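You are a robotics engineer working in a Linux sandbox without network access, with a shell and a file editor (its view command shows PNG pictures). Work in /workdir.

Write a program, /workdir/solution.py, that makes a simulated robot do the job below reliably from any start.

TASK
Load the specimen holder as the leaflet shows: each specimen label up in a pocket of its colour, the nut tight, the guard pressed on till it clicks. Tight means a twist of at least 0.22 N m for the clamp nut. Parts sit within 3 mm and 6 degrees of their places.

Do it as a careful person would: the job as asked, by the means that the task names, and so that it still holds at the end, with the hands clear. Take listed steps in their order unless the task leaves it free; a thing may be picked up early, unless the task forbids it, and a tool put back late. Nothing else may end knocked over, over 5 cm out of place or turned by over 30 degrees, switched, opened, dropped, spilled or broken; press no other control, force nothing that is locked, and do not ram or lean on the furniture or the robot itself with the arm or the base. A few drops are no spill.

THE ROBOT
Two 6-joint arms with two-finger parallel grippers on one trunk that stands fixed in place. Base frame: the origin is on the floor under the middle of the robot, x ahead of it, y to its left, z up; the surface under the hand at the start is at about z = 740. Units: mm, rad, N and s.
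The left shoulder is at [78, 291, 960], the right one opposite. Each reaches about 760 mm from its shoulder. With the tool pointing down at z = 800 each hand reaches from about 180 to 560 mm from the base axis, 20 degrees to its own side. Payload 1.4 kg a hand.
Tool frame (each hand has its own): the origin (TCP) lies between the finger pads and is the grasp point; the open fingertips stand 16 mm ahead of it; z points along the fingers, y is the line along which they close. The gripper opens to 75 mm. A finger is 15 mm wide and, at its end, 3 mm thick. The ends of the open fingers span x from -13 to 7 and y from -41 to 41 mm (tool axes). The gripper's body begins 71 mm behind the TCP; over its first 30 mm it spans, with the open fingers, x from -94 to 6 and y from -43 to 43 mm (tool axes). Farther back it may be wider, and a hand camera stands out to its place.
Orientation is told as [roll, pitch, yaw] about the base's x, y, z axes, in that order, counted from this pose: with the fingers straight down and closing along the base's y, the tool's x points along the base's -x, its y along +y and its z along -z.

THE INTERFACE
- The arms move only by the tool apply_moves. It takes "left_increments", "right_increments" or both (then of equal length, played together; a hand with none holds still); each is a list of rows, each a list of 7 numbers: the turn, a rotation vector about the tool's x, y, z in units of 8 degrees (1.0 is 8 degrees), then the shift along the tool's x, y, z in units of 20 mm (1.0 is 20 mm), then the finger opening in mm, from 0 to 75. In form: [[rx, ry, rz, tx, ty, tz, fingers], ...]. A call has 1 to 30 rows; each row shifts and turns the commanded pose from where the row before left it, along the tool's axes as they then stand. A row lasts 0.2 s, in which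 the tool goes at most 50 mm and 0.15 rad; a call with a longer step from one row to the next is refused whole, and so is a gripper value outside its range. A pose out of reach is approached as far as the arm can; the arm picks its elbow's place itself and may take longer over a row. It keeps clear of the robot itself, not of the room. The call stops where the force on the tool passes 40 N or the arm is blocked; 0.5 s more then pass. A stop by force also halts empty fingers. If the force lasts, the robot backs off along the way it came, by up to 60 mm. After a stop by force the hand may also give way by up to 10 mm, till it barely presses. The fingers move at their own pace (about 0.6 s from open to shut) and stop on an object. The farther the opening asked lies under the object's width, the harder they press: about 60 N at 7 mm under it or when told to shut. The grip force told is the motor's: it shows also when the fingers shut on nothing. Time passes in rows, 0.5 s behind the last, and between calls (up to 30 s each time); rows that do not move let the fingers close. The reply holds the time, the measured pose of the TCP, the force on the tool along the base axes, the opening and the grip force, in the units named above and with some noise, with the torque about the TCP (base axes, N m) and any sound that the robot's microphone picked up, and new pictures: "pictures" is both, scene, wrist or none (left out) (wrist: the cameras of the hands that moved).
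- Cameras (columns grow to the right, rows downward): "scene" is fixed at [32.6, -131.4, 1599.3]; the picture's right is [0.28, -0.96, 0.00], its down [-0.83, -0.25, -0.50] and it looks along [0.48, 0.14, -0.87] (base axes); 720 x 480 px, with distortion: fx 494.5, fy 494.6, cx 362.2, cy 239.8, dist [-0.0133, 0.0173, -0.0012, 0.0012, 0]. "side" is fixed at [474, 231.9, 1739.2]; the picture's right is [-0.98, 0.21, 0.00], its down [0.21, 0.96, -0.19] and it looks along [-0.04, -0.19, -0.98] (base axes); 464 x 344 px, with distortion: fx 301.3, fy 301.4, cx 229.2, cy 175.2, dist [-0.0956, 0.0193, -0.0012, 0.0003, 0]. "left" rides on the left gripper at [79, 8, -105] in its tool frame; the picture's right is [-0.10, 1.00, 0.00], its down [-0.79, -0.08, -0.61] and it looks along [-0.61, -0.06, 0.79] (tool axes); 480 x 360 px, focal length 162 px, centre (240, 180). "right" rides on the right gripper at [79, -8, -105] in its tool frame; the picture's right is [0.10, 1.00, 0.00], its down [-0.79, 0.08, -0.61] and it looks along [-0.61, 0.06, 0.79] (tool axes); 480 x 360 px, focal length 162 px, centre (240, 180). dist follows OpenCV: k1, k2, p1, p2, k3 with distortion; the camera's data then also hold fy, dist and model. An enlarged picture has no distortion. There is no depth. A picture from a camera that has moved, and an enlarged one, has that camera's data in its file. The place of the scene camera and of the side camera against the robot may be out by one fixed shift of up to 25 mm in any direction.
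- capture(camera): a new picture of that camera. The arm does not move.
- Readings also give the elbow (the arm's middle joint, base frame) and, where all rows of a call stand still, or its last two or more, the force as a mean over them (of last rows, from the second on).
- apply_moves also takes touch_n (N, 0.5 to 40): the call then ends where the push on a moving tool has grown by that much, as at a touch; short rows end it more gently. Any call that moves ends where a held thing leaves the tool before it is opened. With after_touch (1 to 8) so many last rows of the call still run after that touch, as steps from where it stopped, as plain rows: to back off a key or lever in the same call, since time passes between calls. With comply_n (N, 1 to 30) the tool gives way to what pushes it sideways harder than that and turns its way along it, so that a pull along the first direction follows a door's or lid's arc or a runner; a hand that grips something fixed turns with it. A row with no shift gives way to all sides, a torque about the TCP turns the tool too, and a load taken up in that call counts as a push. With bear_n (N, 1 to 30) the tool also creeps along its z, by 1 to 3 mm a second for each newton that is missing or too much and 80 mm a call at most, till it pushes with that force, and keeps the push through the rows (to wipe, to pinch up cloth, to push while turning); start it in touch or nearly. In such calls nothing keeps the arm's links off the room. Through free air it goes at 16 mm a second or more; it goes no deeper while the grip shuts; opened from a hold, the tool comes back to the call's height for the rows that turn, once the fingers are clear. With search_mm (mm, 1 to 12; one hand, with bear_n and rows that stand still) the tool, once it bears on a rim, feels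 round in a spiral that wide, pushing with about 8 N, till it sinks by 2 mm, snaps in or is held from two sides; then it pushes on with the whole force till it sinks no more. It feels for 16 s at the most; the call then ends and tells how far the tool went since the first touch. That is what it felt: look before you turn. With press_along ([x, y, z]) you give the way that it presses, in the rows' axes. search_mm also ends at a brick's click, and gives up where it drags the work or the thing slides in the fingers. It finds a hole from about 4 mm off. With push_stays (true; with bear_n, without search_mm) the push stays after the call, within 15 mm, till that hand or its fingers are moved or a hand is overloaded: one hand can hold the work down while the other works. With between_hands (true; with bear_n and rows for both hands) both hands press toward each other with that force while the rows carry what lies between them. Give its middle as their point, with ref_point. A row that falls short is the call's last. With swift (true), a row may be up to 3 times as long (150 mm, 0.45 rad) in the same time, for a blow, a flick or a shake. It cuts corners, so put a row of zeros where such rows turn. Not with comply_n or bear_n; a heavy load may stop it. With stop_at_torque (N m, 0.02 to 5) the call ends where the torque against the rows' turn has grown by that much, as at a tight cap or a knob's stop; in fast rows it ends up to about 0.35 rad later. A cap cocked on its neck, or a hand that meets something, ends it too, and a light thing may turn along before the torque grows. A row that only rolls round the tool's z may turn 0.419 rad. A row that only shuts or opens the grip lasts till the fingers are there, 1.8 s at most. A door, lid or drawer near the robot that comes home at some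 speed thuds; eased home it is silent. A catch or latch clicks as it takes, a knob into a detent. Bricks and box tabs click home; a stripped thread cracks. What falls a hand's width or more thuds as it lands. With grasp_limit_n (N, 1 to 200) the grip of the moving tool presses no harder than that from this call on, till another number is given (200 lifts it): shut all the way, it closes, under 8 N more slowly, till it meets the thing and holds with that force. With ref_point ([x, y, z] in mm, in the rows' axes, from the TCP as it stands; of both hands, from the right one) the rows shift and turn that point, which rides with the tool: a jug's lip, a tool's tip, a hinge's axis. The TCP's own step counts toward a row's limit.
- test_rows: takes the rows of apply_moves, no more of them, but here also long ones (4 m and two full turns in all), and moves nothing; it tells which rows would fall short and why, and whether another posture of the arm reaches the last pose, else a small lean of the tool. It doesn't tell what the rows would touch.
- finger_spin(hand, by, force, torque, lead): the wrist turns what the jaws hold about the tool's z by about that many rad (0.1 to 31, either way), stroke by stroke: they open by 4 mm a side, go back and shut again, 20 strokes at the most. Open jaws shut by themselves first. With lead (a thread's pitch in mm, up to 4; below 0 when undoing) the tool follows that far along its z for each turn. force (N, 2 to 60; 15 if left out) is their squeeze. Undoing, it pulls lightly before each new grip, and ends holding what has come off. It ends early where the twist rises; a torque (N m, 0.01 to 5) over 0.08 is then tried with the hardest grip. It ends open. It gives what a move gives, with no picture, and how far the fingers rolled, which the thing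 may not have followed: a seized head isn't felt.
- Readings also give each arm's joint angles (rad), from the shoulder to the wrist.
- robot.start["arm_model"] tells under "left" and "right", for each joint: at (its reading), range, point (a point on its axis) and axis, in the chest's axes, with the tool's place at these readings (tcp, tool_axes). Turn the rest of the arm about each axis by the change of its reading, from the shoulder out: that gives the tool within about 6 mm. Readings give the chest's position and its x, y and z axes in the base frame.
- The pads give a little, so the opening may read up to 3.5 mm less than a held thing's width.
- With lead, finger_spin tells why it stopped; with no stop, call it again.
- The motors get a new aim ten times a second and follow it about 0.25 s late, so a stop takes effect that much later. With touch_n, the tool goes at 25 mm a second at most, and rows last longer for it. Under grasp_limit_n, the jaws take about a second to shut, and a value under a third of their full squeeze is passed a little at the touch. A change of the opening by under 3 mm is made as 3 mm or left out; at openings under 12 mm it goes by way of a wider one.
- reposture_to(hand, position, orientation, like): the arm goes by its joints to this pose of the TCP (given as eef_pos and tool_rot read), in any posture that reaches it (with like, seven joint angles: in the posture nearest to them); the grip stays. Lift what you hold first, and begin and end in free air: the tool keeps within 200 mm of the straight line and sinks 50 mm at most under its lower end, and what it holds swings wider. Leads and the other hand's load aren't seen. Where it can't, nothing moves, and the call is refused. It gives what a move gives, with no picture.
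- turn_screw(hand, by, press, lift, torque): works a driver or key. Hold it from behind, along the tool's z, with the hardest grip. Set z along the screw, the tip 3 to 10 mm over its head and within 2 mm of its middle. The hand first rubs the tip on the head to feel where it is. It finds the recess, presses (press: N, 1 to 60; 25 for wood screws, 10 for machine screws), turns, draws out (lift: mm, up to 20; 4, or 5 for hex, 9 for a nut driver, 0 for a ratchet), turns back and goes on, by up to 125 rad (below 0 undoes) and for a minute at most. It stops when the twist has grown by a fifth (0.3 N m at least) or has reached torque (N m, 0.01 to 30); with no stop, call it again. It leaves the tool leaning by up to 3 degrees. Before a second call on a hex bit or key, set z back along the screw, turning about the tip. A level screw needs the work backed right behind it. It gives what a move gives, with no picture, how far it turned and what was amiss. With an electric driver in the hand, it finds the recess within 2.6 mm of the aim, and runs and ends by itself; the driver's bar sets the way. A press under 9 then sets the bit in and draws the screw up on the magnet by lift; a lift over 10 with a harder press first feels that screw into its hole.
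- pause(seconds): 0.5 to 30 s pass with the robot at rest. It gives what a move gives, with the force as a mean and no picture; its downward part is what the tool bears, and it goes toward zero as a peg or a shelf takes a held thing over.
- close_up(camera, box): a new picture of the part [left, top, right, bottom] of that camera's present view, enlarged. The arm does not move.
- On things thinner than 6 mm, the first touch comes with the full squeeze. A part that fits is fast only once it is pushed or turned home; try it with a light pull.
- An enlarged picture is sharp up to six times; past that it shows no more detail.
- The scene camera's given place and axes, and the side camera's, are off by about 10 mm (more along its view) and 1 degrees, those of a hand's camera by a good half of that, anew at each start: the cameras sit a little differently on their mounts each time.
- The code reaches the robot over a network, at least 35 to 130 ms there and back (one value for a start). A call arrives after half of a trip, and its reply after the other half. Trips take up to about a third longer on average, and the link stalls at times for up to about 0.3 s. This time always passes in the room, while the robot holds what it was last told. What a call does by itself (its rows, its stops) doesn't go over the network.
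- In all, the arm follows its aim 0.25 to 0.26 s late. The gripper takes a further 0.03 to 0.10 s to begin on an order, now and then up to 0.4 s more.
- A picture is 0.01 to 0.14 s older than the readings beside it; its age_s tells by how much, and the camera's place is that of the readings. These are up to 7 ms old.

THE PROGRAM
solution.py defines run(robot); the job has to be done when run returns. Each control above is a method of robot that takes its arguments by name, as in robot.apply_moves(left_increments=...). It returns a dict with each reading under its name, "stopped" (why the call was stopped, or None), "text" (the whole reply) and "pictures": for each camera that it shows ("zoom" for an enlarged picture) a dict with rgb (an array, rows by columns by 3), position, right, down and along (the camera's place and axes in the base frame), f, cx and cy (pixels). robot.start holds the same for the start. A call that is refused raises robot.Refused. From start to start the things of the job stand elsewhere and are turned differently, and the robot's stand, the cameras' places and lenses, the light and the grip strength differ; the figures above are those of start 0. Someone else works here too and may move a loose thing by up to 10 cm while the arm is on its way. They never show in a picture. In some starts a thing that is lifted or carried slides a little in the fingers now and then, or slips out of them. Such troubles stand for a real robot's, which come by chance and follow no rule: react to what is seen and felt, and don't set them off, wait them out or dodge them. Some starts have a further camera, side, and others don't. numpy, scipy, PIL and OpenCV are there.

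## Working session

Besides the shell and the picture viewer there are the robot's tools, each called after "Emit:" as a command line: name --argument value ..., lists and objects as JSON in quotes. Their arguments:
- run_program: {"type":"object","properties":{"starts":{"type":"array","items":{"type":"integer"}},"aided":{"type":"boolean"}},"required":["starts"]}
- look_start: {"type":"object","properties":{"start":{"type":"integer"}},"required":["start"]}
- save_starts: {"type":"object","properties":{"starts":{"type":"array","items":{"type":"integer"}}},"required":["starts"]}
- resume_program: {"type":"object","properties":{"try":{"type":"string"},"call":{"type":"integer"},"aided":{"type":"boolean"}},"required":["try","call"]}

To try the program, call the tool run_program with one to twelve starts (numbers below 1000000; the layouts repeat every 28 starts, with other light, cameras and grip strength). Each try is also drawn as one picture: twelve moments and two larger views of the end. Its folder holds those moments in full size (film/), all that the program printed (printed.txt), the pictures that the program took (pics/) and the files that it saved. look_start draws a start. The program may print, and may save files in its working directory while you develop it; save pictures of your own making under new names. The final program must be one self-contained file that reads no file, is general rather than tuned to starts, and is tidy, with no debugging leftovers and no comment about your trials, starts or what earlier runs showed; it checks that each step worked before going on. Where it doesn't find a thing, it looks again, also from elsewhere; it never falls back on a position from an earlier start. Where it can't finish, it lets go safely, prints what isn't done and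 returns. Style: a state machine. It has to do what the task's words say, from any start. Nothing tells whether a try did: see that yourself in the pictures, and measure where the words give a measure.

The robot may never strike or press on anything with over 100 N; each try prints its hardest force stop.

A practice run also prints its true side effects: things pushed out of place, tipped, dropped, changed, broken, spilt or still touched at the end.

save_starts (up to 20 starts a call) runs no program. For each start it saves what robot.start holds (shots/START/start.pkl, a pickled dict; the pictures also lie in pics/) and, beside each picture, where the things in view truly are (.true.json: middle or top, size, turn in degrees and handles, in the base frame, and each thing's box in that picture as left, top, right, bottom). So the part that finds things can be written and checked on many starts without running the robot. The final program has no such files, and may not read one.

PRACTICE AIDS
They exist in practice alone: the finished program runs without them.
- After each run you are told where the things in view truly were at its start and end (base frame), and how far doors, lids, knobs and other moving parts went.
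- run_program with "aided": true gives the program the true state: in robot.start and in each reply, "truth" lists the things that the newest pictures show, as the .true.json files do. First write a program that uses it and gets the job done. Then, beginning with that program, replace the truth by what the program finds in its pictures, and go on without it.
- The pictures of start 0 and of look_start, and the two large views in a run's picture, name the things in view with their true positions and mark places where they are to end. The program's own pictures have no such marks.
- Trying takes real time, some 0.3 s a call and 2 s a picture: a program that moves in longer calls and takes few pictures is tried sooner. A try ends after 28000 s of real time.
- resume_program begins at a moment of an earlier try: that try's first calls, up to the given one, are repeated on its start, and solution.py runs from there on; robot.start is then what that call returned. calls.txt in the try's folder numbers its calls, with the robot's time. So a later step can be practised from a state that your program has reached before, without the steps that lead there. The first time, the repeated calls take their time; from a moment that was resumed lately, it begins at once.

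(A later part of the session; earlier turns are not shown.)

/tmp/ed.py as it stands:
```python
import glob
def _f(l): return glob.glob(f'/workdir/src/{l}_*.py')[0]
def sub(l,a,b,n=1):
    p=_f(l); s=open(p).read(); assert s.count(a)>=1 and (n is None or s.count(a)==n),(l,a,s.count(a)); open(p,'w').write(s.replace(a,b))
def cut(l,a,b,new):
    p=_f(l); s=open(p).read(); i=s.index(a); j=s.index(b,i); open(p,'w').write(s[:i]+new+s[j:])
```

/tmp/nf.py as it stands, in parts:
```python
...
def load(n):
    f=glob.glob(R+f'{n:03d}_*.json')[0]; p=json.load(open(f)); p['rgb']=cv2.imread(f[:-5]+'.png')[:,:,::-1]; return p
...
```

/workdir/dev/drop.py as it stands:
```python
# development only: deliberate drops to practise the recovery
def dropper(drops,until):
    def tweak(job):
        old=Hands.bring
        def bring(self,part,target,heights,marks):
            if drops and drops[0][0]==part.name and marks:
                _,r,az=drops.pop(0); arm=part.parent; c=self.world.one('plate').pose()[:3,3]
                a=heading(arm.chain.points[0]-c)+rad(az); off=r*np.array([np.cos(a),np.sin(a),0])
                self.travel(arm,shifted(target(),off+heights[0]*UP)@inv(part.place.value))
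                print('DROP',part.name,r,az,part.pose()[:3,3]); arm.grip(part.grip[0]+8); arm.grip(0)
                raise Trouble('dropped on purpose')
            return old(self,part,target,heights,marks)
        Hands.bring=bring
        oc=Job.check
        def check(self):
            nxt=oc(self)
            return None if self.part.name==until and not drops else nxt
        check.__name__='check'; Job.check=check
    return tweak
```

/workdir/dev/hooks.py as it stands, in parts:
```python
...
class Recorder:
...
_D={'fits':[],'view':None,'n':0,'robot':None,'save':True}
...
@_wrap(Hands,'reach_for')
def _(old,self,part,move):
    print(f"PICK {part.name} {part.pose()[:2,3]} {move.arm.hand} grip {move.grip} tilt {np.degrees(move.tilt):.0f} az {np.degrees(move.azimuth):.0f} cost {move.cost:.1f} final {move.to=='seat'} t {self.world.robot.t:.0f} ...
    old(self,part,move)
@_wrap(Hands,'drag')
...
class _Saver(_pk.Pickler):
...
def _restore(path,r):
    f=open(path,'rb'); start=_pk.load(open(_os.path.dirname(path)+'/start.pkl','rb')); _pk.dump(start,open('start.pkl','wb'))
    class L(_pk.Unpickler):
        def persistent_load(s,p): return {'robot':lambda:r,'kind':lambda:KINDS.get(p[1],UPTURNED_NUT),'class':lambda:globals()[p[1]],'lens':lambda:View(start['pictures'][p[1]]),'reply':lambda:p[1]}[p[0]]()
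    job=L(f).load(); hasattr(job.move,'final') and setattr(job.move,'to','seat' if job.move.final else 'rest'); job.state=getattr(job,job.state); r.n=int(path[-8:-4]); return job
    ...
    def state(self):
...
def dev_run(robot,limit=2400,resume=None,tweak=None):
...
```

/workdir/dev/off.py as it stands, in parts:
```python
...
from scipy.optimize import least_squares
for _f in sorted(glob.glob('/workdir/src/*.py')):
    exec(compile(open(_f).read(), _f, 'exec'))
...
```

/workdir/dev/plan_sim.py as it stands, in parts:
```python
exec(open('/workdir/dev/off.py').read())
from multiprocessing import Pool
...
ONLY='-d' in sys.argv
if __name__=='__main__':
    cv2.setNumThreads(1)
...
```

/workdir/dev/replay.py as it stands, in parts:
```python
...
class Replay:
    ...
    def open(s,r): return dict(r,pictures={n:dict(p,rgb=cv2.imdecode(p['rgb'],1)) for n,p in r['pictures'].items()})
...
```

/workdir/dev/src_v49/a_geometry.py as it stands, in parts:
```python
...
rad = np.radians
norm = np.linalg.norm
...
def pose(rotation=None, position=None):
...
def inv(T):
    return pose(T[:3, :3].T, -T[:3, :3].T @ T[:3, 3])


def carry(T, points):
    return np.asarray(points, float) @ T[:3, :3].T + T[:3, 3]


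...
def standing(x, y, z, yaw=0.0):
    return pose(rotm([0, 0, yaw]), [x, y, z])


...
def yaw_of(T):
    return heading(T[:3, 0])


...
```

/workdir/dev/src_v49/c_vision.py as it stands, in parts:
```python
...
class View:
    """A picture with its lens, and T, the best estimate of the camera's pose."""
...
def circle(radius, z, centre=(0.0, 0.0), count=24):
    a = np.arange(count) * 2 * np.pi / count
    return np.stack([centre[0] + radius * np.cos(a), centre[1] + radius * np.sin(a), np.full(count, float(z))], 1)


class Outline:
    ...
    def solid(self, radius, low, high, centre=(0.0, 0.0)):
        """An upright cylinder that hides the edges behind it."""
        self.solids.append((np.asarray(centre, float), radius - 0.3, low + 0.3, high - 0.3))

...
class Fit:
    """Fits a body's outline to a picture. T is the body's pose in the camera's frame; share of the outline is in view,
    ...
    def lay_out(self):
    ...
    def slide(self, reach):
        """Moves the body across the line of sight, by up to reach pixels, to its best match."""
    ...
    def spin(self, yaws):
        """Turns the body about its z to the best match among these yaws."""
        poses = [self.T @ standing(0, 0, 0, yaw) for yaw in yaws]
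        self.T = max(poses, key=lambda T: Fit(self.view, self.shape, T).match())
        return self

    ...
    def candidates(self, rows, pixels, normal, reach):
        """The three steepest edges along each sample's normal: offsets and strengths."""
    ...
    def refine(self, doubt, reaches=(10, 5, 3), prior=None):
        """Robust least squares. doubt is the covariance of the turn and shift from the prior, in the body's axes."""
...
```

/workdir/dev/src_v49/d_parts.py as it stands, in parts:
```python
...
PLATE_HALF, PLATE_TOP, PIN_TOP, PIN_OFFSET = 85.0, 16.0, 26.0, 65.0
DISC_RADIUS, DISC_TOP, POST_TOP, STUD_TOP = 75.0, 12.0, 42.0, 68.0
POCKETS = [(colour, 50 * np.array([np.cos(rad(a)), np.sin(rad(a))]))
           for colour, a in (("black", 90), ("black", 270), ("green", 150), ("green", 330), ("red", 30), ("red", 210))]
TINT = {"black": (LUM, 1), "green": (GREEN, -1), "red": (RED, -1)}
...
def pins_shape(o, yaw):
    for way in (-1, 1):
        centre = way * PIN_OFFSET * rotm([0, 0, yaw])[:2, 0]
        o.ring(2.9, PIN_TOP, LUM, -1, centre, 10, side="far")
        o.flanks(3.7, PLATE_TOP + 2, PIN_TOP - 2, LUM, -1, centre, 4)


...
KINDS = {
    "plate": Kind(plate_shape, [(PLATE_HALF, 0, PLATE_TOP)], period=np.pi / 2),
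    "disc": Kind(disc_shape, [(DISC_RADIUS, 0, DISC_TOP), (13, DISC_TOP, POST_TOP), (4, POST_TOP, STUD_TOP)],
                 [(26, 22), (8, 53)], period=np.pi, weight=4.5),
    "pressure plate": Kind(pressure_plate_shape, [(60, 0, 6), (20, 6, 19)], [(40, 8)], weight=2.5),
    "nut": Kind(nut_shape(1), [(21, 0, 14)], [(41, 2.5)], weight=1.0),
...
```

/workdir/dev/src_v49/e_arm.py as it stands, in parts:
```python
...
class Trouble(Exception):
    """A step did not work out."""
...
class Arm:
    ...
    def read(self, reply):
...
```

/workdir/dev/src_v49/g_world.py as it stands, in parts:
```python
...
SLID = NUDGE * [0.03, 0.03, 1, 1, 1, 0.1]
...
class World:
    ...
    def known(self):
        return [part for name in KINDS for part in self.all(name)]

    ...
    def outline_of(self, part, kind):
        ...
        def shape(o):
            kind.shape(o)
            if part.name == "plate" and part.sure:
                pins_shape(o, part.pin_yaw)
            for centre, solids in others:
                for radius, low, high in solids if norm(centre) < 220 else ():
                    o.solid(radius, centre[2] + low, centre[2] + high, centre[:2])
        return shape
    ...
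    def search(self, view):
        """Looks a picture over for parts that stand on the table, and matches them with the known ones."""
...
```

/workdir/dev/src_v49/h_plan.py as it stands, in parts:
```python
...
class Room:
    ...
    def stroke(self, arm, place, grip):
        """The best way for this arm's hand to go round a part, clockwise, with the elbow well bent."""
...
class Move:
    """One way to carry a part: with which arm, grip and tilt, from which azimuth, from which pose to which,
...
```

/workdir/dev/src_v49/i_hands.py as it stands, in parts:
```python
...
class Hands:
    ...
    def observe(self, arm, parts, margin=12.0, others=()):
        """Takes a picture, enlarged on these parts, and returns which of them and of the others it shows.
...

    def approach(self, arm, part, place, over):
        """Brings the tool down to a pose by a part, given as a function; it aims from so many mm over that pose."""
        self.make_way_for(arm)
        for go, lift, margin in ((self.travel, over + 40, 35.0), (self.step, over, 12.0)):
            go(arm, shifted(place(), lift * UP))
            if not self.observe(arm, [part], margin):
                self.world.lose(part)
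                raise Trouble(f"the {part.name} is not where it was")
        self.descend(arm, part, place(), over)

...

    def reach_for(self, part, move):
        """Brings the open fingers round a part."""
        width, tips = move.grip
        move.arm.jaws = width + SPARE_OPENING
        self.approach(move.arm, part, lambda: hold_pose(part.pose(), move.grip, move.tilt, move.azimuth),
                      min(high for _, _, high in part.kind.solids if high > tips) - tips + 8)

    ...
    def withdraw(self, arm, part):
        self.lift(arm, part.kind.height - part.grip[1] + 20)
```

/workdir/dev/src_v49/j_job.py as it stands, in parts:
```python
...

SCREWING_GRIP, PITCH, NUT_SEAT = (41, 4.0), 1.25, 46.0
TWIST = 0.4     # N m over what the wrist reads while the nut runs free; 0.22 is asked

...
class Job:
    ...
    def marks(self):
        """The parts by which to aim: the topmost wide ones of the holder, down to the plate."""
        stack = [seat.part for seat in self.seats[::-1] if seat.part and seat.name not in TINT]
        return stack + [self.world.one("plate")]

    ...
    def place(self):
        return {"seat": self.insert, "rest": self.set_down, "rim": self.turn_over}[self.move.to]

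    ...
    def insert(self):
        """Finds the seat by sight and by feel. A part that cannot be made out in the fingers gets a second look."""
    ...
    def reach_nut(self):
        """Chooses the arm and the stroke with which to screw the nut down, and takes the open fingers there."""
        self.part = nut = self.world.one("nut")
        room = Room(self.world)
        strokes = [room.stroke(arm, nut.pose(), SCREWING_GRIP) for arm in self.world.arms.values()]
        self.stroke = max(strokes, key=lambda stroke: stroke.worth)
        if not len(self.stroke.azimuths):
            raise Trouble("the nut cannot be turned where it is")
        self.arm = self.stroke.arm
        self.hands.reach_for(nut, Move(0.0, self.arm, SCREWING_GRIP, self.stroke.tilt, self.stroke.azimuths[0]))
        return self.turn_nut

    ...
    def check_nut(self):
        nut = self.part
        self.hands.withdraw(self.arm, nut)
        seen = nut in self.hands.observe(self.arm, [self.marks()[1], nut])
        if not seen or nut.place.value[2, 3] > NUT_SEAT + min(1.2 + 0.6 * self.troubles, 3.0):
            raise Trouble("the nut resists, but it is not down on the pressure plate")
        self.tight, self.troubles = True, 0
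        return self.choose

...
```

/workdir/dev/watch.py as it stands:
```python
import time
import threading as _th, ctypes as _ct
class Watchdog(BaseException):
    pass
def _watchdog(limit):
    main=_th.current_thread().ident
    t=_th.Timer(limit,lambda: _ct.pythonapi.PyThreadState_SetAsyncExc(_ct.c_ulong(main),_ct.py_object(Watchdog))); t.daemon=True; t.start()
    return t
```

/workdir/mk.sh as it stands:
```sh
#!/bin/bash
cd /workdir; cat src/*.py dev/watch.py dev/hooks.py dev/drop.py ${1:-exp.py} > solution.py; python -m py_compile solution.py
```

View /tmp/m.png

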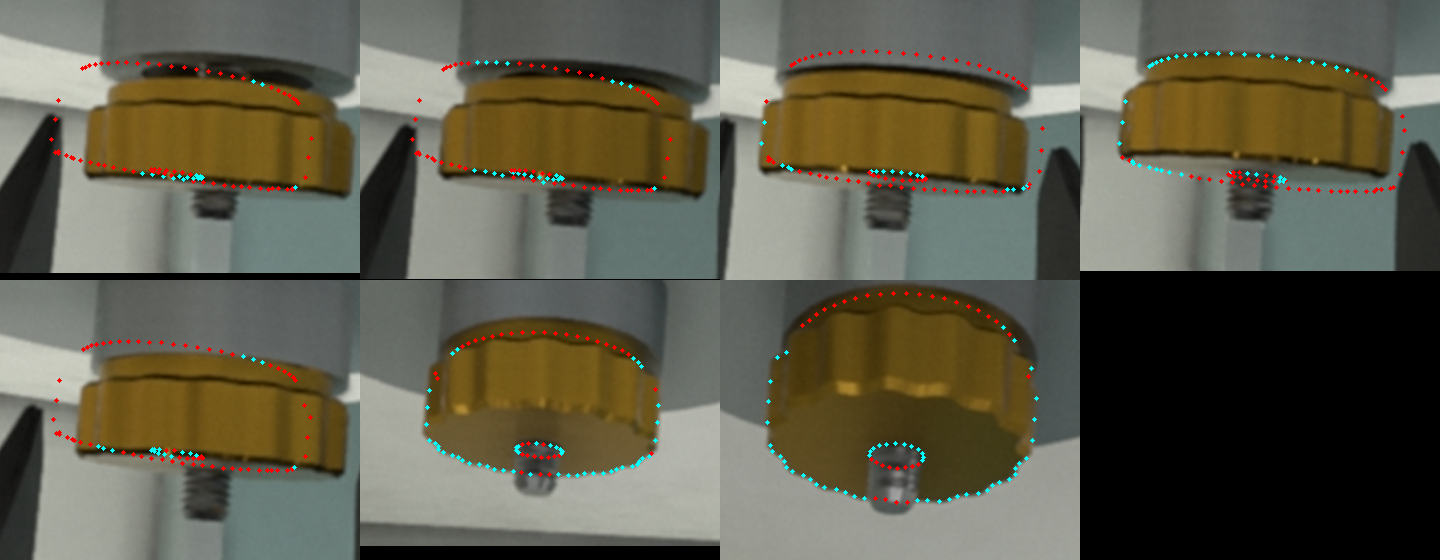

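```bash
cd /workdir; for f in runs/0[34]*/log.txt; do grep -A5 "== check_nut" $f | grep "nut:" | sed "s|^|$(dirname $f|cut -c6-) |"; done | cut -c1-110; echo; grep -h "\] nut: sup" runs/03[4-9]*/log.txt runs/040*/log.txt | awk '{print int($4*20)/20}' | sort -n | uniq -c; ls runs/*/rec.pkl | tail -32 | tr '\n' ' '; sed -n 1,137p src/f_spot.py | grep -n "nut\|def " 
```

```text
030_start0   [510] nut: sup 0.84 n 74 chi 5 moved [-0.3  0.   0. ]
030_start17   [465] nut: sup 0.67 n 73 chi 10 moved [-0.4  0.6  0.5]
030_start4   [495] nut: sup 0.89 n 74 chi 5 moved [-0.3  0.3  0.4]
034_start10   [437] nut: sup 0.90 n 72 chi 2 moved [-0.2  0.6 -0.1]
034_start7   [371] nut: sup 0.90 n 77 chi 1 moved [-0.1  0.3 -0.2]
034_start8   [494] nut: sup 0.77 n 71 chi 4 moved [-0.2  0.2 -0.1]
035_start11   [426] nut: sup 0.72 n 72 chi 8 moved [-0.3  0.8  0. ]
035_start5   [419] nut: sup 0.73 n 73 chi 10 moved [0.3 0.4 0.4]
035_start9   [397] nut: sup 0.88 n 76 chi 1 moved [-0.1  0.3  0. ]
036_start12   [352] nut: sup 0.91 n 76 chi 0 moved [-0.2  0.1  0. ]
036_start13   [455] nut: sup 0.80 n 74 chi 4 moved [-0.1 -0.1  0.1]
036_start14   [428] nut: sup 0.72 n 74 chi 5 moved [-0.2  0.6  0.1]
036_start15   [380] nut: sup 0.96 n 76 chi 0 moved [-0.1  0.1  0.2]
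037_start100   [459] nut: sup 0.76 n 71 chi 20 moved [0.1 1.1 0. ]
037_start19   [333] nut: sup 0.92 n 75 chi 0 moved [-0.1 -0.  -0.1]
037_start203   [417] nut: sup 0.92 n 78 chi 1 moved [-0.2  0.4 -0.1]
037_start57   [333] nut: sup 0.97 n 75 chi 1 moved [-0.3  0.   0. ]

      3 0.4
      3 0.45
      2 0.55
      8 0.65
     10 0.7
     19 0.75
     23 0.8
     35 0.85
     85 0.9
    157 0.95
     20 1
runs/030_start17/rec.pkl runs/030_start3/rec.pkl runs/030_start4/rec.pkl runs/031_start3/rec.pkl runs/032_start4/rec.pkl runs/033_start0/rec.pkl runs/034_start10/rec.pkl runs/034_start5/rec.pkl runs/034_start7/rec.pkl runs/034_start8/rec.pkl runs/035_start11/rec.pkl runs/035_start3/rec.pkl runs/035_start5/rec.pkl runs/035_start9/rec.pkl runs/036_start12/rec.pkl runs/036_start13/rec.pkl runs/036_start14/rec.pkl runs/036_start15/rec.pkl runs/037_start100/rec.pkl runs/037_start19/rec.pkl runs/037_start203/rec.pkl runs/037_start57/rec.pkl runs/039_start57/rec.pkl runs/040_start57/rec.pkl runs/043_start1011/rec.pkl runs/045_start1011/rec.pkl runs/045_start44/rec.pkl runs/045_start51/rec.pkl runs/046_start1011/rec.pkl runs/047_start1011/rec.pkl runs/048_start1011/rec.pkl runs/049_start13/rec.pkl 11:def stands_out(fit, name):
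23:def looks_right(name, fit):
25:    if fit.support < {"disc": 0.5, "nut": 0.5, "black": 0.8, "guard": 0.8}.get(name, 0.62):
35:    if name == "nut":
48:def blobs(view, ground):
52:    masks = [(["red"], (red > 0.1) & (red > gold)), (["nut"], (gold > 0.13) & (gold > red)),
71:def peaks(score, floor, number):
81:def outlines(view, ground):
90:    def correlate(field, places, ways):
111:def spot(view, tilt, ground=TABLE, names=tuple(KINDS)):
```

```bash
cd /workdir; cat > /tmp/collect.py <<'E'
import sys,os,glob,re,pickle,io,contextlib
sys.path.insert(0,'/workdir/dev'); from replay import Replay
src=''.join(open(f).read() for f in sorted(glob.glob('/workdir/dev/src_v49/*.py')))+open('/workdir/dev/watch.py').read()+open('/workdir/dev/hooks.py').read()
os.makedirs('/tmp/rp',exist_ok=True); os.chdir('/tmp/rp')
exec(src); _D['save']=False
data=[]
om=World.measure
def measure(self,view,part,loose=None):
    rec=None
    if part.name=='nut' and isinstance(part.parent,Part):
        camera=view.camera
        expected,doubt=self.belief.doubt(lambda: inv(camera.pose())@part.pose(),camera.unknowns+part.unknowns)
        back=inv(part.pose())
        rec=dict(run=RUN,n=self.robot.n,state=_D['job'].state.__name__,rgb=view.rgb.astype(np.uint8),f=view.f,centre=view.centre,white=view.white,hidden=view.hidden.copy(),T=expected,doubt=doubt,place=part.place.value.copy(),
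          others=[(carry(back,o.pose()[:3,3]),o.kind.solids) for o in self.known() if o is not part])
    ok=om(self,view,part,loose)
    if rec: rec['ok']=ok; data.append(rec)
    return ok
World.measure=measure
for RUN in sys.argv[2:]:
    log=open(f'/workdir/runs/{RUN}/log.txt').read()
    m=re.search(r'== reach_nut \[(\d+)\]',log)
    if not m: continue
    n=int(m.group(1)); R=Replay(RUN); R.i=n; r=_D['robot']=Recorder(R); k=len(data)
    r.keep=lambda *a:None; r.lastM=0
    try:
        job=_restore(f'/workdir/runs/{RUN}/ck{n:04d}.pkl',r); _D['job']=job
        with contextlib.redirect_stdout(io.StringIO()):
            for _ in range(200):
                job.state=job.state()
                if job.tight: break
    except BaseException as e: print(RUN,'end',repr(e)[:100])
    print(RUN,len(data)-k,data[-1]['state'] if data else '',flush=True)
pickle.dump(data,open(sys.argv[1],'wb'))
E
(timeout 200 python /tmp/collect.py /tmp/d1.pkl 030_start17 034_start10 034_start8 035_start11 035_start5 035_start9 030_start0 > /tmp/c1.txt 2>&1 &  timeout 200 python /tmp/collect.py /tmp/d2.pkl 036_start12 036_start13 036_start14 036_start15 037_start100 037_start19 037_start203 037_start57 > /tmp/c2.txt 2>&1; wait); cat /tmp/c1.txt /tmp/c2.txt
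```

```text
030_start17 end ValueError('all the input array dimensions except for the concatenation axis must match exactly, but
030_start17 0 
034_start10 19 check_nut
034_start8 23 check_nut
035_start11 23 check_nut
035_start5 23 check_nut
035_start9 18 check_nut
030_start0 end ValueError('all the input array dimensions except for the concatenation axis must match exactly, but
030_start0 0 check_nut
036_start12 14 check_nut
036_start13 end Trouble('the right arm was stopped: stopped in row 4 (right hand): the force on the tool passed its 
036_start13 11 swing_back
036_start14 21 check_nut
036_start15 14 check_nut
037_start100 25 check_nut
037_start19 14 check_nut
037_start203 17 check_nut
037_start57 14 check_nut
```

```bash
cd /workdir; cat > /tmp/ev.py <<'E'
import pickle,sys,glob
exec(''.join(open(f).read() for f in sorted(glob.glob('/workdir/src/*.py'))))
np.set_printoptions(precision=2,suppress=True,linewidth=200)
D=pickle.load(open('/tmp/d1.pkl','rb'))+pickle.load(open('/tmp/d2.pkl','rb'))
def view_of(d):
    v=View(dict(rgb=d['rgb'],f=d['f'][0],cx=d['centre'][0]+.5,cy=d['centre'][1]+.5,right=[1,0,0],down=[0,1,0],along=[0,0,1],position=[0,0,0]),d['white']); v.hidden=d['hidden']; return v
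def fit(d,v,shp,dz=0,extra=0.1*SLID):
    def shape(o):
        shp(o)
        for centre,solids in d['others']:
            for radius,low,high in solids if norm(centre)<220 else (): o.solid(radius,centre[2]+low,centre[2]+high,centre[:2])
    T=d['T']@standing(0,0,dz,0); doubt=1.5*d['doubt']+np.diag(extra)**2
    spread=v.f[0]/norm(T[:3,3])*np.sqrt(np.linalg.eigvalsh(doubt[3:,3:])[-1])
    f=Fit(v,shape,T).slide(2.5*spread+2)
    T=T@standing(0,0,0,yaw_of(inv(T)@f.spin(rad(np.arange(-9,12,3.75))).T))
    return f.refine(doubt,(22,13)[:int(spread>25)]+(min(0.5*spread,10)+3,4,3),T)
def tile(v,g,label):
    im=cv2.resize(v.rgb[:,:,::-1].astype(np.uint8),None,fx=2,fy=2,interpolation=cv2.INTER_CUBIC)
    rows,uv,normal=g.lay_out(); pl,st=g.candidates(rows,uv,normal,3)
    for p,ok in zip(uv,((np.abs(pl)<1.3)&(st>0)).any(1)): cv2.circle(im,tuple(np.rint((p+0.5)*2).astype(int)),2,(255,255,0) if ok else (0,0,255),-1)
    c=np.rint(uv.mean(0)*2).astype(int); im=np.ascontiguousarray(cv2.copyMakeBorder(im,200,200,200,200,0)[c[1]+70:c[1]+330,c[0]+40:c[0]+360][::-1,::-1])
    cv2.putText(im,label,(2,14),0,0.5,(0,255,255),1); return im
if __name__=='__main__':
    rows=[]
    for d in D:
        v=view_of(d); g=fit(d,v,KINDS['nut'].shape); eye=inv(g.T)[:3,3]
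        rows.append((g.support,d,v,g,np.degrees(np.arctan2(eye[2],norm(eye[:2])))))
    rows.sort(key=lambda r:r[0])
    for s,d,v,g,el in rows[:30]: print(d['run'],d['n'],d['state'],f"sup {s:.2f} el {el:.0f} z {d['place'][2,3]:.1f}",d['ok'])
    ims=[tile(v,g,f"{d['run'][4:]} {d['n']} {s:.2f} el{el:.0f} z{d['place'][2,3]:.1f}") for s,d,v,g,el in rows[:16]]
    cv2.imwrite('/tmp/m.png',np.vstack([np.hstack(ims[i:i+4]) for i in range(0,16,4)]))
E
python /tmp/ev.py
```

```text
035_start11 400 swing_back sup 0.64 el 20 z 46.9 True
034_start8 494 check_nut sup 0.66 el 28 z 46.3 True
037_start100 445 swing_back sup 0.66 el 14 z 46.5 True
036_start14 417 swing_back sup 0.67 el 18 z 46.5 True
034_start8 484 swing_back sup 0.69 el 17 z 46.5 True
035_start5 419 check_nut sup 0.71 el 24 z 46.2 True
034_start10 425 swing_back sup 0.72 el 21 z 46.5 True
034_start8 469 swing_back sup 0.72 el 17 z 46.9 True
036_start14 428 check_nut sup 0.72 el 28 z 46.4 True
035_start11 426 check_nut sup 0.72 el 30 z 46.3 True
035_start5 392 swing_back sup 0.73 el 13 z 46.6 True
037_start100 459 check_nut sup 0.76 el 27 z 46.1 True
036_start13 285 swing_back sup 0.76 el 11 z 51.8 True
036_start13 300 swing_back sup 0.76 el 11 z 51.0 True
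036_start13 292 swing_back sup 0.78 el 10 z 51.5 True
037_start100 396 swing_back sup 0.78 el 14 z 48.1 True
036_start13 316 swing_back sup 0.79 el 11 z 50.2 True
037_start100 431 swing_back sup 0.79 el 13 z 46.8 True
035_start5 408 swing_back sup 0.79 el 14 z 46.2 True
037_start203 404 swing_back sup 0.80 el 30 z 46.6 True
036_start13 269 swing_back sup 0.80 el 11 z 52.6 True
036_start13 309 swing_back sup 0.80 el 11 z 50.6 True
037_start100 304 swing_back sup 0.80 el 13 z 51.7 True
035_start5 375 swing_back sup 0.81 el 14 z 47.0 True
036_start13 260 swing_back sup 0.81 el 12 z 52.9 True
035_start5 335 swing_back sup 0.82 el 13 z 48.9 True
036_start13 276 swing_back sup 0.82 el 12 z 52.2 True
036_start14 401 swing_back sup 0.82 el 18 z 46.9 True
037_start100 364 swing_back sup 0.82 el 14 z 49.4 True
035_start5 293 swing_back sup 0.83 el 13 z 50.8 True
```

View /tmp/m.png

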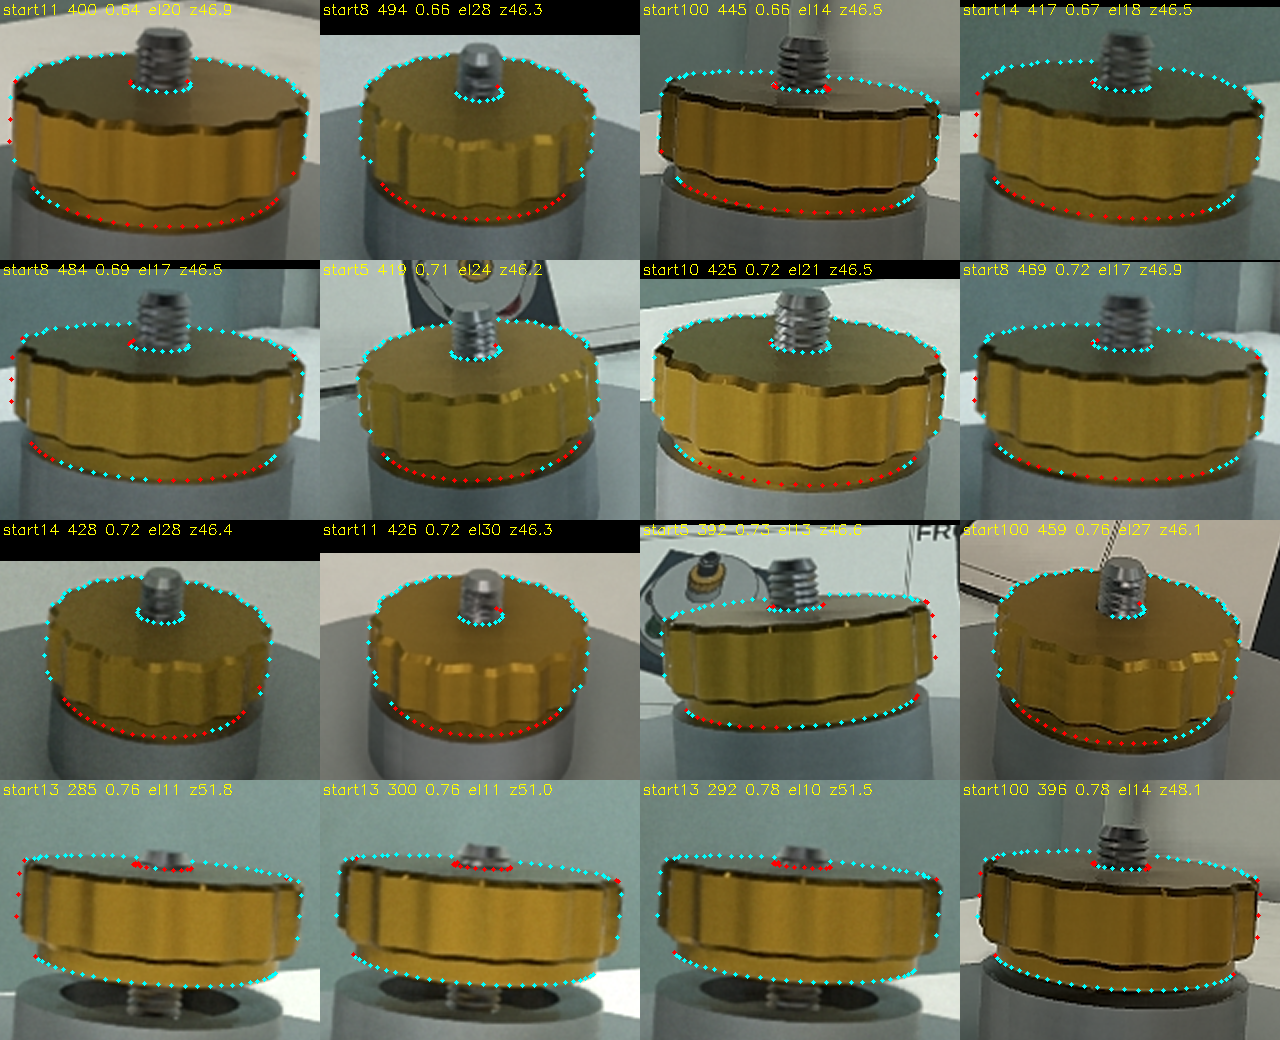

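```bash
cd /workdir; cat > /tmp/ev2.py <<'E'
exec(open('/tmp/ev.py').read().split("if __name__")[0])
def new(o):
    KINDS['nut'].shape(o); o.solid(21,-2,1)
out=[]
for d in D:
    if d['place'][2,3]>49: continue
    v=view_of(d); a=fit(d,v,KINDS['nut'].shape); b=fit(d,v,new); c=fit(d,v,new,-2.0,SLID*[1,1,4,2.5,2.5,1]*[1,1,1,.1,.1,5]); 
    z=lambda g:(inv(d['T'])@g.T)[:3,3]
    out.append((d['place'][2,3],a.support,b.support,b.count,*z(a),*z(b),c.support,z(c)[2]))
    if d['state']=='check_nut': print(d['run'],np.array(out[-1]))
out=np.array(out)
for lo,hi in ((45,46.6),(46.6,47.2),(47.2,48),(48,49)):
    o=out[(out[:,0]>=lo)&(out[:,0]<hi)]; print(lo,hi,len(o),'old min/mean',o[:,1].min().round(2),o[:,1].mean().round(2),'new',o[:,2].min().round(2),o[:,2].mean().round(2),'dz old',o[:,6].mean().round(2),o[:,6].std().round(2),'new',o[:,9].mean().round(2),o[:,9].std().round(2))
E
python /tmp/ev2.py; sed -i 's/KINDS\[.nut.\].shape(o); o.solid(20,-13,0)/KINDS["nut"].shape(o); o.solid(20,-13,0); o.solid(4,0,22); o.solid(21,-2,1)/' /tmp/nf.py; python /tmp/nf.py | tail -2
```

```text
034_start10 [46.37  0.9   0.98 51.   -0.67  0.5   0.08 -0.53  0.62  0.04  0.98  0.05]
034_start8 [46.33  0.66  0.96 49.    0.04  0.81 -0.02  0.06  0.86 -0.03  0.98 -0.16]
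035_start11 [46.31  0.72  0.98 50.   -0.9   0.89 -0.09 -0.89  0.92 -0.1   0.96 -0.26]
035_start5 [46.16  0.71  0.98 49.   -0.3   0.51  0.49 -0.22  0.62  0.46  0.98  0.44]
035_start9 [46.33  0.88  1.   58.   -0.57  0.13  0.29 -0.43  0.2   0.2   1.    0.21]
036_start12 [46.32  0.91  0.93 68.   -0.3  -0.25  0.27 -0.3  -0.21  0.24  0.93  0.22]
036_start14 [46.37  0.72  0.96 51.   -0.43  0.83 -0.01 -0.32  0.88 -0.04  0.98 -0.43]
036_start15 [46.34  0.96  0.96 76.   -0.14  0.23  0.38 -0.14  0.23  0.38  0.96  0.36]
037_start100 [46.13  0.76  0.94 47.   -0.68  1.32  0.3  -0.25  1.29  0.26  0.96  0.3 ]
037_start19 [46.37  0.92  0.92 75.   -0.22  0.13  0.14 -0.22  0.13  0.14  0.93  0.11]
037_start203 [46.4   0.92  0.95 60.    0.01  0.58 -0.22 -0.04  0.54 -0.18  0.97 -0.43]
037_start57 [46.72  0.97  0.97 75.   -0.34  0.3   0.22 -0.34  0.3   0.22  0.97  0.2 ]
45 46.6 21 old min/mean 0.66 0.81 new 0.88 0.95 dz old 0.13 0.19 new 0.11 0.17
46.6 47.2 17 old min/mean 0.64 0.87 new 0.76 0.91 dz old 0.07 0.13 new 0.05 0.14
47.2 48 19 old min/mean 0.85 0.93 new 0.75 0.9 dz old 0.09 0.12 new 0.07 0.12
48 49 24 old min/mean 0.78 0.93 new 0.77 0.91 dz old 0.11 0.13 new 0.08 0.13
579 pp 0.68 n 47 eye [-96.52 -84.38  68.66] | nut 0.90 n 51 at [-0.04 -0.71 19.05] | nut 0.90 n 50 at [-0.08 -0.79 19.11] | nut 0.90 n 50 at [-0.16 -0.86 19.18] | nut 0.90 n 50 at [ 0.13 -0.61 18.97]
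583 pp 0.94 n 32 eye [ -13.68 -123.27   86.91] | nut 0.96 n 52 at [ 0.53 -0.1  19.17] | nut 0.96 n 52 at [ 0.52 -0.24 19.23] | nut 0.98 n 52 at [ 0.5  -0.38 19.3 ] | nut 0.96 n 52 at [ 0.55  0.04 19.1 ]
```

```bash
cd /workdir; python - <<'E'
exec(open('/tmp/ed.py').read())
sub('j','SCREWING_GRIP, PITCH, NUT_SEAT = (41, 4.0), 1.25, 46.0\n','SCREWING_GRIP = (41, 4.0)\n')
sub('d','DISC_RADIUS, DISC_TOP, POST_TOP, STUD_TOP = 75.0, 12.0, 42.0, 68.0\n','DISC_RADIUS, DISC_TOP, POST_TOP, STUD_TOP = 75.0, 12.0, 42.0, 68.0\nPITCH, NUT_SEAT = 1.25, 46.0\n')
sub('g','''                pins_shape(o, part.pin_yaw)
''','''                pins_shape(o, part.pin_yaw)
            if part.name == "nut" and isinstance(part.parent, Part) and part.place.value[2, 3] < NUT_SEAT + 1.4:
                o.solid(21.0, -2.0, 1.0)    # the hub right below mirrors the collar, which hides its edge
''')
sub('i','''    def approach(self, arm, part, place, over):
        """Brings the tool down to a pose by a part, given as a function; it aims from so many mm over that pose."""''',
'''    def approach(self, arm, part, place, over, marks=()):
        """Brings the tool down to a pose by a part, given as a function; it aims from so many mm over that pose.
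        Marks are parts to which this one is fixed, so that they will do for aiming."""''')
sub('i','if not self.observe(arm, [part], margin):','if not self.observe(arm, [*marks, part], margin):')
sub('i','def reach_for(self, part, move):','def reach_for(self, part, move, marks=()):')
sub('i','if high > tips) - tips + 8)','if high > tips) - tips + 8, marks)')
sub('j','''        self.hands.reach_for(nut, Move(0.0, self.arm, SCREWING_GRIP, self.stroke.tilt, self.stroke.azimuths[0]))
''','''        move = Move(0.0, self.arm, SCREWING_GRIP, self.stroke.tilt, self.stroke.azimuths[0])
        self.hands.reach_for(nut, move, self.marks()[1:2] if self.turns > 2 else [])
''')
sub('j','''        nut = self.part
        self.hands.withdraw(self.arm, nut)
        seen = nut in self.hands.observe(self.arm, [self.marks()[1], nut])
        if not seen or nut.place''','''        """The nut is tight if it resists where the pictures and the count of its turns show it to be down."""
        nut = self.part
        self.hands.withdraw(self.arm, nut)
        seen = self.hands.observe(self.arm, [self.marks()[1], nut])
        if not seen or nut.place''')
E
sed -i 's/def _(old,self,part,move):/def _(old,self,part,move,*a):/; s/^    old(self,part,move)$/    old(self,part,move,*a)/' dev/hooks.py
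diff -r dev/src_v49 src; awk 'length>120' src/*.py
grep -h "\] pressure plate: sup" runs/03[4-9]*/log.txt | awk '{print int($5*20)/20}' | sort -n | uniq -c | tr '\n' ';'; echo; grep -c "NOT FOUND" runs/03[4-9]*/log.txt; grep -h "NOT FOUND" runs/03[4-9]*/log.txt runs/04*/log.txt | awk '{print $2,$3}' | sort | uniq -c
```

```text
diff -r dev/src_v49/d_parts.py src/d_parts.py
7a8
> PITCH, NUT_SEAT = 1.25, 46.0
diff -r dev/src_v49/g_world.py src/g_world.py
196a197,198
>             if part.name == "nut" and isinstance(part.parent, Part) and part.place.value[2, 3] < NUT_SEAT + 1.4:
>                 o.solid(21.0, -2.0, 1.0)    # the hub right below mirrors the collar, which hides its edge
diff -r dev/src_v49/i_hands.py src/i_hands.py
74,75c74,76
<     def approach(self, arm, part, place, over):
<         """Brings the tool down to a pose by a part, given as a function; it aims from so many mm over that pose."""
---
>     def approach(self, arm, part, place, over, marks=()):
>         """Brings the tool down to a pose by a part, given as a function; it aims from so many mm over that pose.
>         Marks are parts to which this one is fixed, so that they will do for aiming."""
79c80
<             if not self.observe(arm, [part], margin):
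---
>             if not self.observe(arm, [*marks, part], margin):
90c91
<     def reach_for(self, part, move):
---
>     def reach_for(self, part, move, marks=()):
95c96
<                       min(high for _, _, high in part.kind.solids if high > tips) - tips + 8)
---
>                       min(high for _, _, high in part.kind.solids if high > tips) - tips + 8, marks)
diff -r dev/src_v49/j_job.py src/j_job.py
5c5
< SCREWING_GRIP, PITCH, NUT_SEAT = (41, 4.0), 1.25, 46.0
---
> SCREWING_GRIP = (41, 4.0)
278c278,279
<         self.hands.reach_for(nut, Move(0.0, self.arm, SCREWING_GRIP, self.stroke.tilt, self.stroke.azimuths[0]))
---
>         move = Move(0.0, self.arm, SCREWING_GRIP, self.stroke.tilt, self.stroke.azimuths[0])
>         self.hands.reach_for(nut, move, self.marks()[1:2] if self.turns > 2 else [])
321a323
>         """The nut is tight if it resists where the pictures and the count of its turns show it to be down."""
324c326
<         seen = nut in self.hands.observe(self.arm, [self.marks()[1], nut])
---
>         seen = self.hands.observe(self.arm, [self.marks()[1], nut])
      1 0.15;      6 0.65;     17 0.7;     48 0.75;     97 0.8;     94 0.85;     76 0.9;     21 0.95;      4 1;
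runs/034_start10/log.txt:2
runs/034_start5/log.txt:0
runs/034_start7/log.txt:1
runs/034_start8/log.txt:3
runs/035_start11/log.txt:3
runs/035_start3/log.txt:1
runs/035_start5/log.txt:5
runs/035_start9/log.txt:4
runs/036_start12/log.txt:3
runs/036_start13/log.txt:2
runs/036_start14/log.txt:5
runs/036_start15/log.txt:5
runs/037_start100/log.txt:4
runs/037_start19/log.txt:2
runs/037_start203/log.txt:2
runs/037_start57/log.txt:4
runs/039_start57/log.txt:4
      1 black: sup
     21 disc: sup
      1 green: sup
      8 nut: sup
     11 plate: sup
      8 pressure plate:
```

```bash
cd /workdir; grep -H -A1 "NOT FOUND" runs/03[4-9]*/log.txt runs/04*/log.txt | grep -v "^--" | sed 's|runs/||; s|/log.txt||' | cut -c1-105 | grep -A1 "\] \(nut\|pressure plate\|black\|green\).*NOT FOUND"; echo; grep -h "^Trouble" runs/0[45]*/printed.txt runs/03[4-9]*/printed.txt | sort | uniq -c | sort -rn; grep -h "\] \(guard\|nut(held)\|guard(held)\|pressure plate(held)\): sup" runs/03[4-9]*/log.txt | sed 's/.*\] \(.*\): sup \([0-9.]*\).*/\1|\2/' | sort -t'|' -k1,1 -k2,2n | awk -F'|' '{c[$1]++; if(c[$1]<=5) s[$1]=s[$1]" "$2} END{for(k in c) print k,c[k],s[k]}'
```

```text
035_start11:  [168] pressure plate: sup 0.18 n 111 NOT FOUND
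035_start11-Trouble: the pressure plate is not where it was
--
035_start5:  [441] nut: sup 0.49 n 51 NOT FOUND
035_start5-  [441] guard: sup 0.94 n 32 chi 2 moved [ 0.6 -1.3  2.1]
035_start9:  [115] green: sup 0.00 n 78 NOT FOUND
035_start9-Trouble: the green is not where it was
035_start9:  [421] pressure plate: sup 0.93 n 14 NOT FOUND
035_start9:  [421] disc: sup 0.00 n 0 NOT FOUND
--
036_start14:  [440] pressure plate: sup 0.71 n 14 NOT FOUND
036_start14:  [440] disc: sup 0.00 n 0 NOT FOUND
--
036_start14:  [451] nut: sup 0.58 n 50 NOT FOUND
036_start14-  [451] guard: sup 0.94 n 32 chi 1 moved [ 0.7 -1.   1.6]
036_start15:  [48] black: sup 0.00 n 38 NOT FOUND
036_start15-Trouble: the black is not where it was
036_start15:  [390] nut: sup 0.43 n 56 NOT FOUND
036_start15:  [390] pressure plate: sup 0.92 n 12 NOT FOUND
036_start15:  [390] disc: sup 0.00 n 2 NOT FOUND
--
037_start100:  [469] pressure plate: sup 1.00 n 13 NOT FOUND
037_start100:  [469] disc: sup 0.00 n 0 NOT FOUND
--
037_start19:  [343] pressure plate: sup 0.92 n 13 NOT FOUND
037_start19:  [343] disc: sup 0.00 n 1 NOT FOUND
--
037_start203:  [427] pressure plate: sup 0.93 n 14 NOT FOUND
037_start203:  [427] disc: sup 0.00 n 0 NOT FOUND
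--
037_start57:  [346] nut: sup 0.45 n 49 NOT FOUND
037_start57:  [346] pressure plate: sup 1.00 n 12 NOT FOUND
037_start57:  [346] disc: sup 0.00 n 3 NOT FOUND
--
039_start57:  [246] nut: sup 0.55 n 82 NOT FOUND
039_start57-Trouble: the nut is not where it was
039_start57:  [257] nut: sup 0.42 n 84 NOT FOUND
039_start57-Trouble: the nut is not where it was
039_start57:  [268] nut: sup 0.43 n 84 NOT FOUND
039_start57-Trouble: the nut is not where it was
039_start57:  [310] nut: sup 0.47 n 68 NOT FOUND
039_start57-Trouble: the nut is not where it was

     11 Trouble: the disc cannot be put there as it is held
      5 Trouble: the nut is not where it was
      4 Trouble: the disc is not where it was
      4 Trouble: the disc does not go in
      3 Trouble: the pressure plate does not go in
      3 Trouble: the nut does not go in
      3 Trouble: dropped on purpose
      2 Trouble: the right arm was stopped: stopped in row 7 (right hand): the held thing left the tool; the commanded pose is now the measured one
      2 Trouble: the red is not where it was
      2 Trouble: the pressure plate does not go home
      2 Trouble: the left arm was stopped: a row fell short
      2 Trouble: the guard does not go in
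      2 Trouble: the green is not where it was
      2 Trouble: the disc does not go home
      1 Trouble: the right arm was stopped: stopped in row 6 (right hand): the held thing left the tool; the commanded pose is now the measured one
      1 Trouble: the right arm was stopped: stopped in row 4 (right hand): the force on the tool passed its limit at 40 N (the readings are from after the stop); the commanded pose is now the measured one
      1 Trouble: the pressure plate is not where it was
      1 Trouble: the nut resists, but it is not down on the pressure plate
      1 Trouble: the nut lies the other way up
      1 Trouble: the left arm was stopped: stopped in row 7 (left hand): the held thing left the tool; the commanded pose is now the measured one
      1 Trouble: the green does not go in
      1 Trouble: the fingers do not come round the nut
      1 Trouble: the black is not where it was
      1 Trouble: the black does not go in
      1 Trouble: something lies where the disc was to be put
guard 48  0.78 0.80 0.82 0.82 0.84
nut(held) 21  0.89 0.94 0.94 0.97 0.99
guard(held) 21  0.82 0.91 0.92 0.94 0.95
pressure plate(held) 24  0.77 0.77 0.78 0.84 0.84
```

```bash
cd /workdir; cat > exp2.py <<'E'
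def run(robot):
    def tweak(job):
        old=Job.check_nut; once=[1]
        def check_nut(self):
            nxt=old(self)
            if once:
                once.pop(); self.tight=False; raise Trouble('second go on purpose')
            return nxt
        Job.check_nut=check_nut
    dev_run(robot,limit=900,tweak=tweak)
E
./mk.sh exp2.py
```

```text
(no output)
```

Emit:
run_program --starts '[2032]' --aided true

```text
start 2032: the program ran to its end; ended at 730 s after 333 calls; force stops 0; side effects: sh nut is still touched; picture: runs/052_start2032/film.png
truly, at the start (base frame, mm): loading plate middle [615.0, -59.0, 753.0], turned -133.0 degrees; holder disc middle [760.0, 95.0, 774.0], turned 126.0 degrees; black specimen middle [499.0, 150.0, 752.0], turned 73.0 degrees; green specimen middle [458.0, -124.0, 752.0], turned 24.0 degrees; red specimen middle [479.0, -279.0, 752.0], turned -5.0 degrees; black specimen middle [310.0, -112.0, 752.0], turned -63.0 degrees; green specimen middle [364.0, -82.0, 752.0], turned -59.0 degrees; red specimen middle [532.0, -177.0, 752.0], turned -45.0 degrees; pressure plate middle [659.0, 250.0, 749.0], turned 28.0 degrees; clamp nut middle [448.0, 7.0, 747.0], turned -46.0 degrees; thread guard middle [341.0, 5.0, 750.0], turned 95.0 degrees; hull cell middle [223.0, -562.0, 811.0], turned -135.0 degrees; rectifier middle [382.0, -431.0, 791.0], turned -135.0 degrees; blue plug middle [292.0, -296.0, 747.0], turned 45.0 degrees; wiring chart middle [385.0, -711.0, 918.0], turned -135.0 degrees; yellow plug middle [169.0, -272.0, 747.0], turned 45.0 degrees
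truly, at the end (base frame, mm): loading plate middle [615.0, -59.0, 753.0], turned -133.0 degrees; holder disc middle [614.0, -58.0, 791.0], turned 47.0 degrees; black specimen middle [649.0, -21.0, 772.0], turned 70.0 degrees; green specimen middle [629.0, -107.0, 772.0], turned 52.0 degrees; red specimen middle [566.0, -47.0, 772.0], turned 102.0 degrees; black specimen middle [580.0, -95.0, 772.0], turned 14.0 degrees; green specimen middle [600.0, -10.0, 772.0], turned -42.0 degrees; red specimen middle [663.0, -69.0, 772.0], turned -48.0 degrees; pressure plate middle [615.0, -58.0, 793.0], turned -35.0 degrees; clamp nut middle [614.0, -58.0, 814.0], turned -179.0 degrees; thread guard middle [341.0, 5.0, 750.0], turned 95.0 degrees; leaflet middle [831.0, -176.0, 873.0], turned -140.0 degrees; black plug middle [276.0, -238.0, 747.0], turned 45.0 degrees; blue plug middle [292.0, -296.0, 747.0], turned 45.0 degrees; red plug middle [217.0, -151.0, 747.0], turned 45.0 degrees; rectifier middle [382.0, -431.0, 791.0], turned -135.0 degrees
CRASH k))
                                                                ~^^^^^^^^^^^^^^^^^
  File "solution.py", line 2277, in _
    z=self.tool()[2,3]; old(self,force)
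                        ~~~^^^^^^^^^^^^
  File "solution.py", line 827, in press
    self.send([self.aim + share * (aim - self.aim) for share in ((0.35, 0.7, 1, 1, 1) if force else (1, 1))])
    ~~~~~~~~~^^^^^^^^^^^^^^^^^^^^^^^^^^^^^^^^^^^^^^^^^^^^^^^^^^^^^^^^^^^^^^^^^^^^^^^^^^^^^^^^^^^^^^^^^^^^^^^^
  File "solution.py", line 725, in send
    self.read(self.robot.apply_moves(**{self.hand + "_increments": rows[first:first + 30]}, **options))
              ~~~~~~~~~~~~~~~~~~~~~~^^^^^^^^^^^^^^^^^^^^^^^^^^^^^^^^^^^^^^^^^^^^^^^^^^^^^^^^^^^^^^^^^^
  File "solution.py", line 2200, in call
    s.n+=1; r=getattr(s.robot,name)(**k); s.keep(name,k,r); return r
              ~~~~~~~~~~~~~~~~~~~~~^^^^^
    return self._answer()
           ~~~~~~~~~~~~^^
    nap()
    ~~~^^
       ~~~~~~~~~~~~~^^^^^^^^^^^^^^^^^^^^
<run_path>.Watchdog



calls 333 t 729 cpu 100
```

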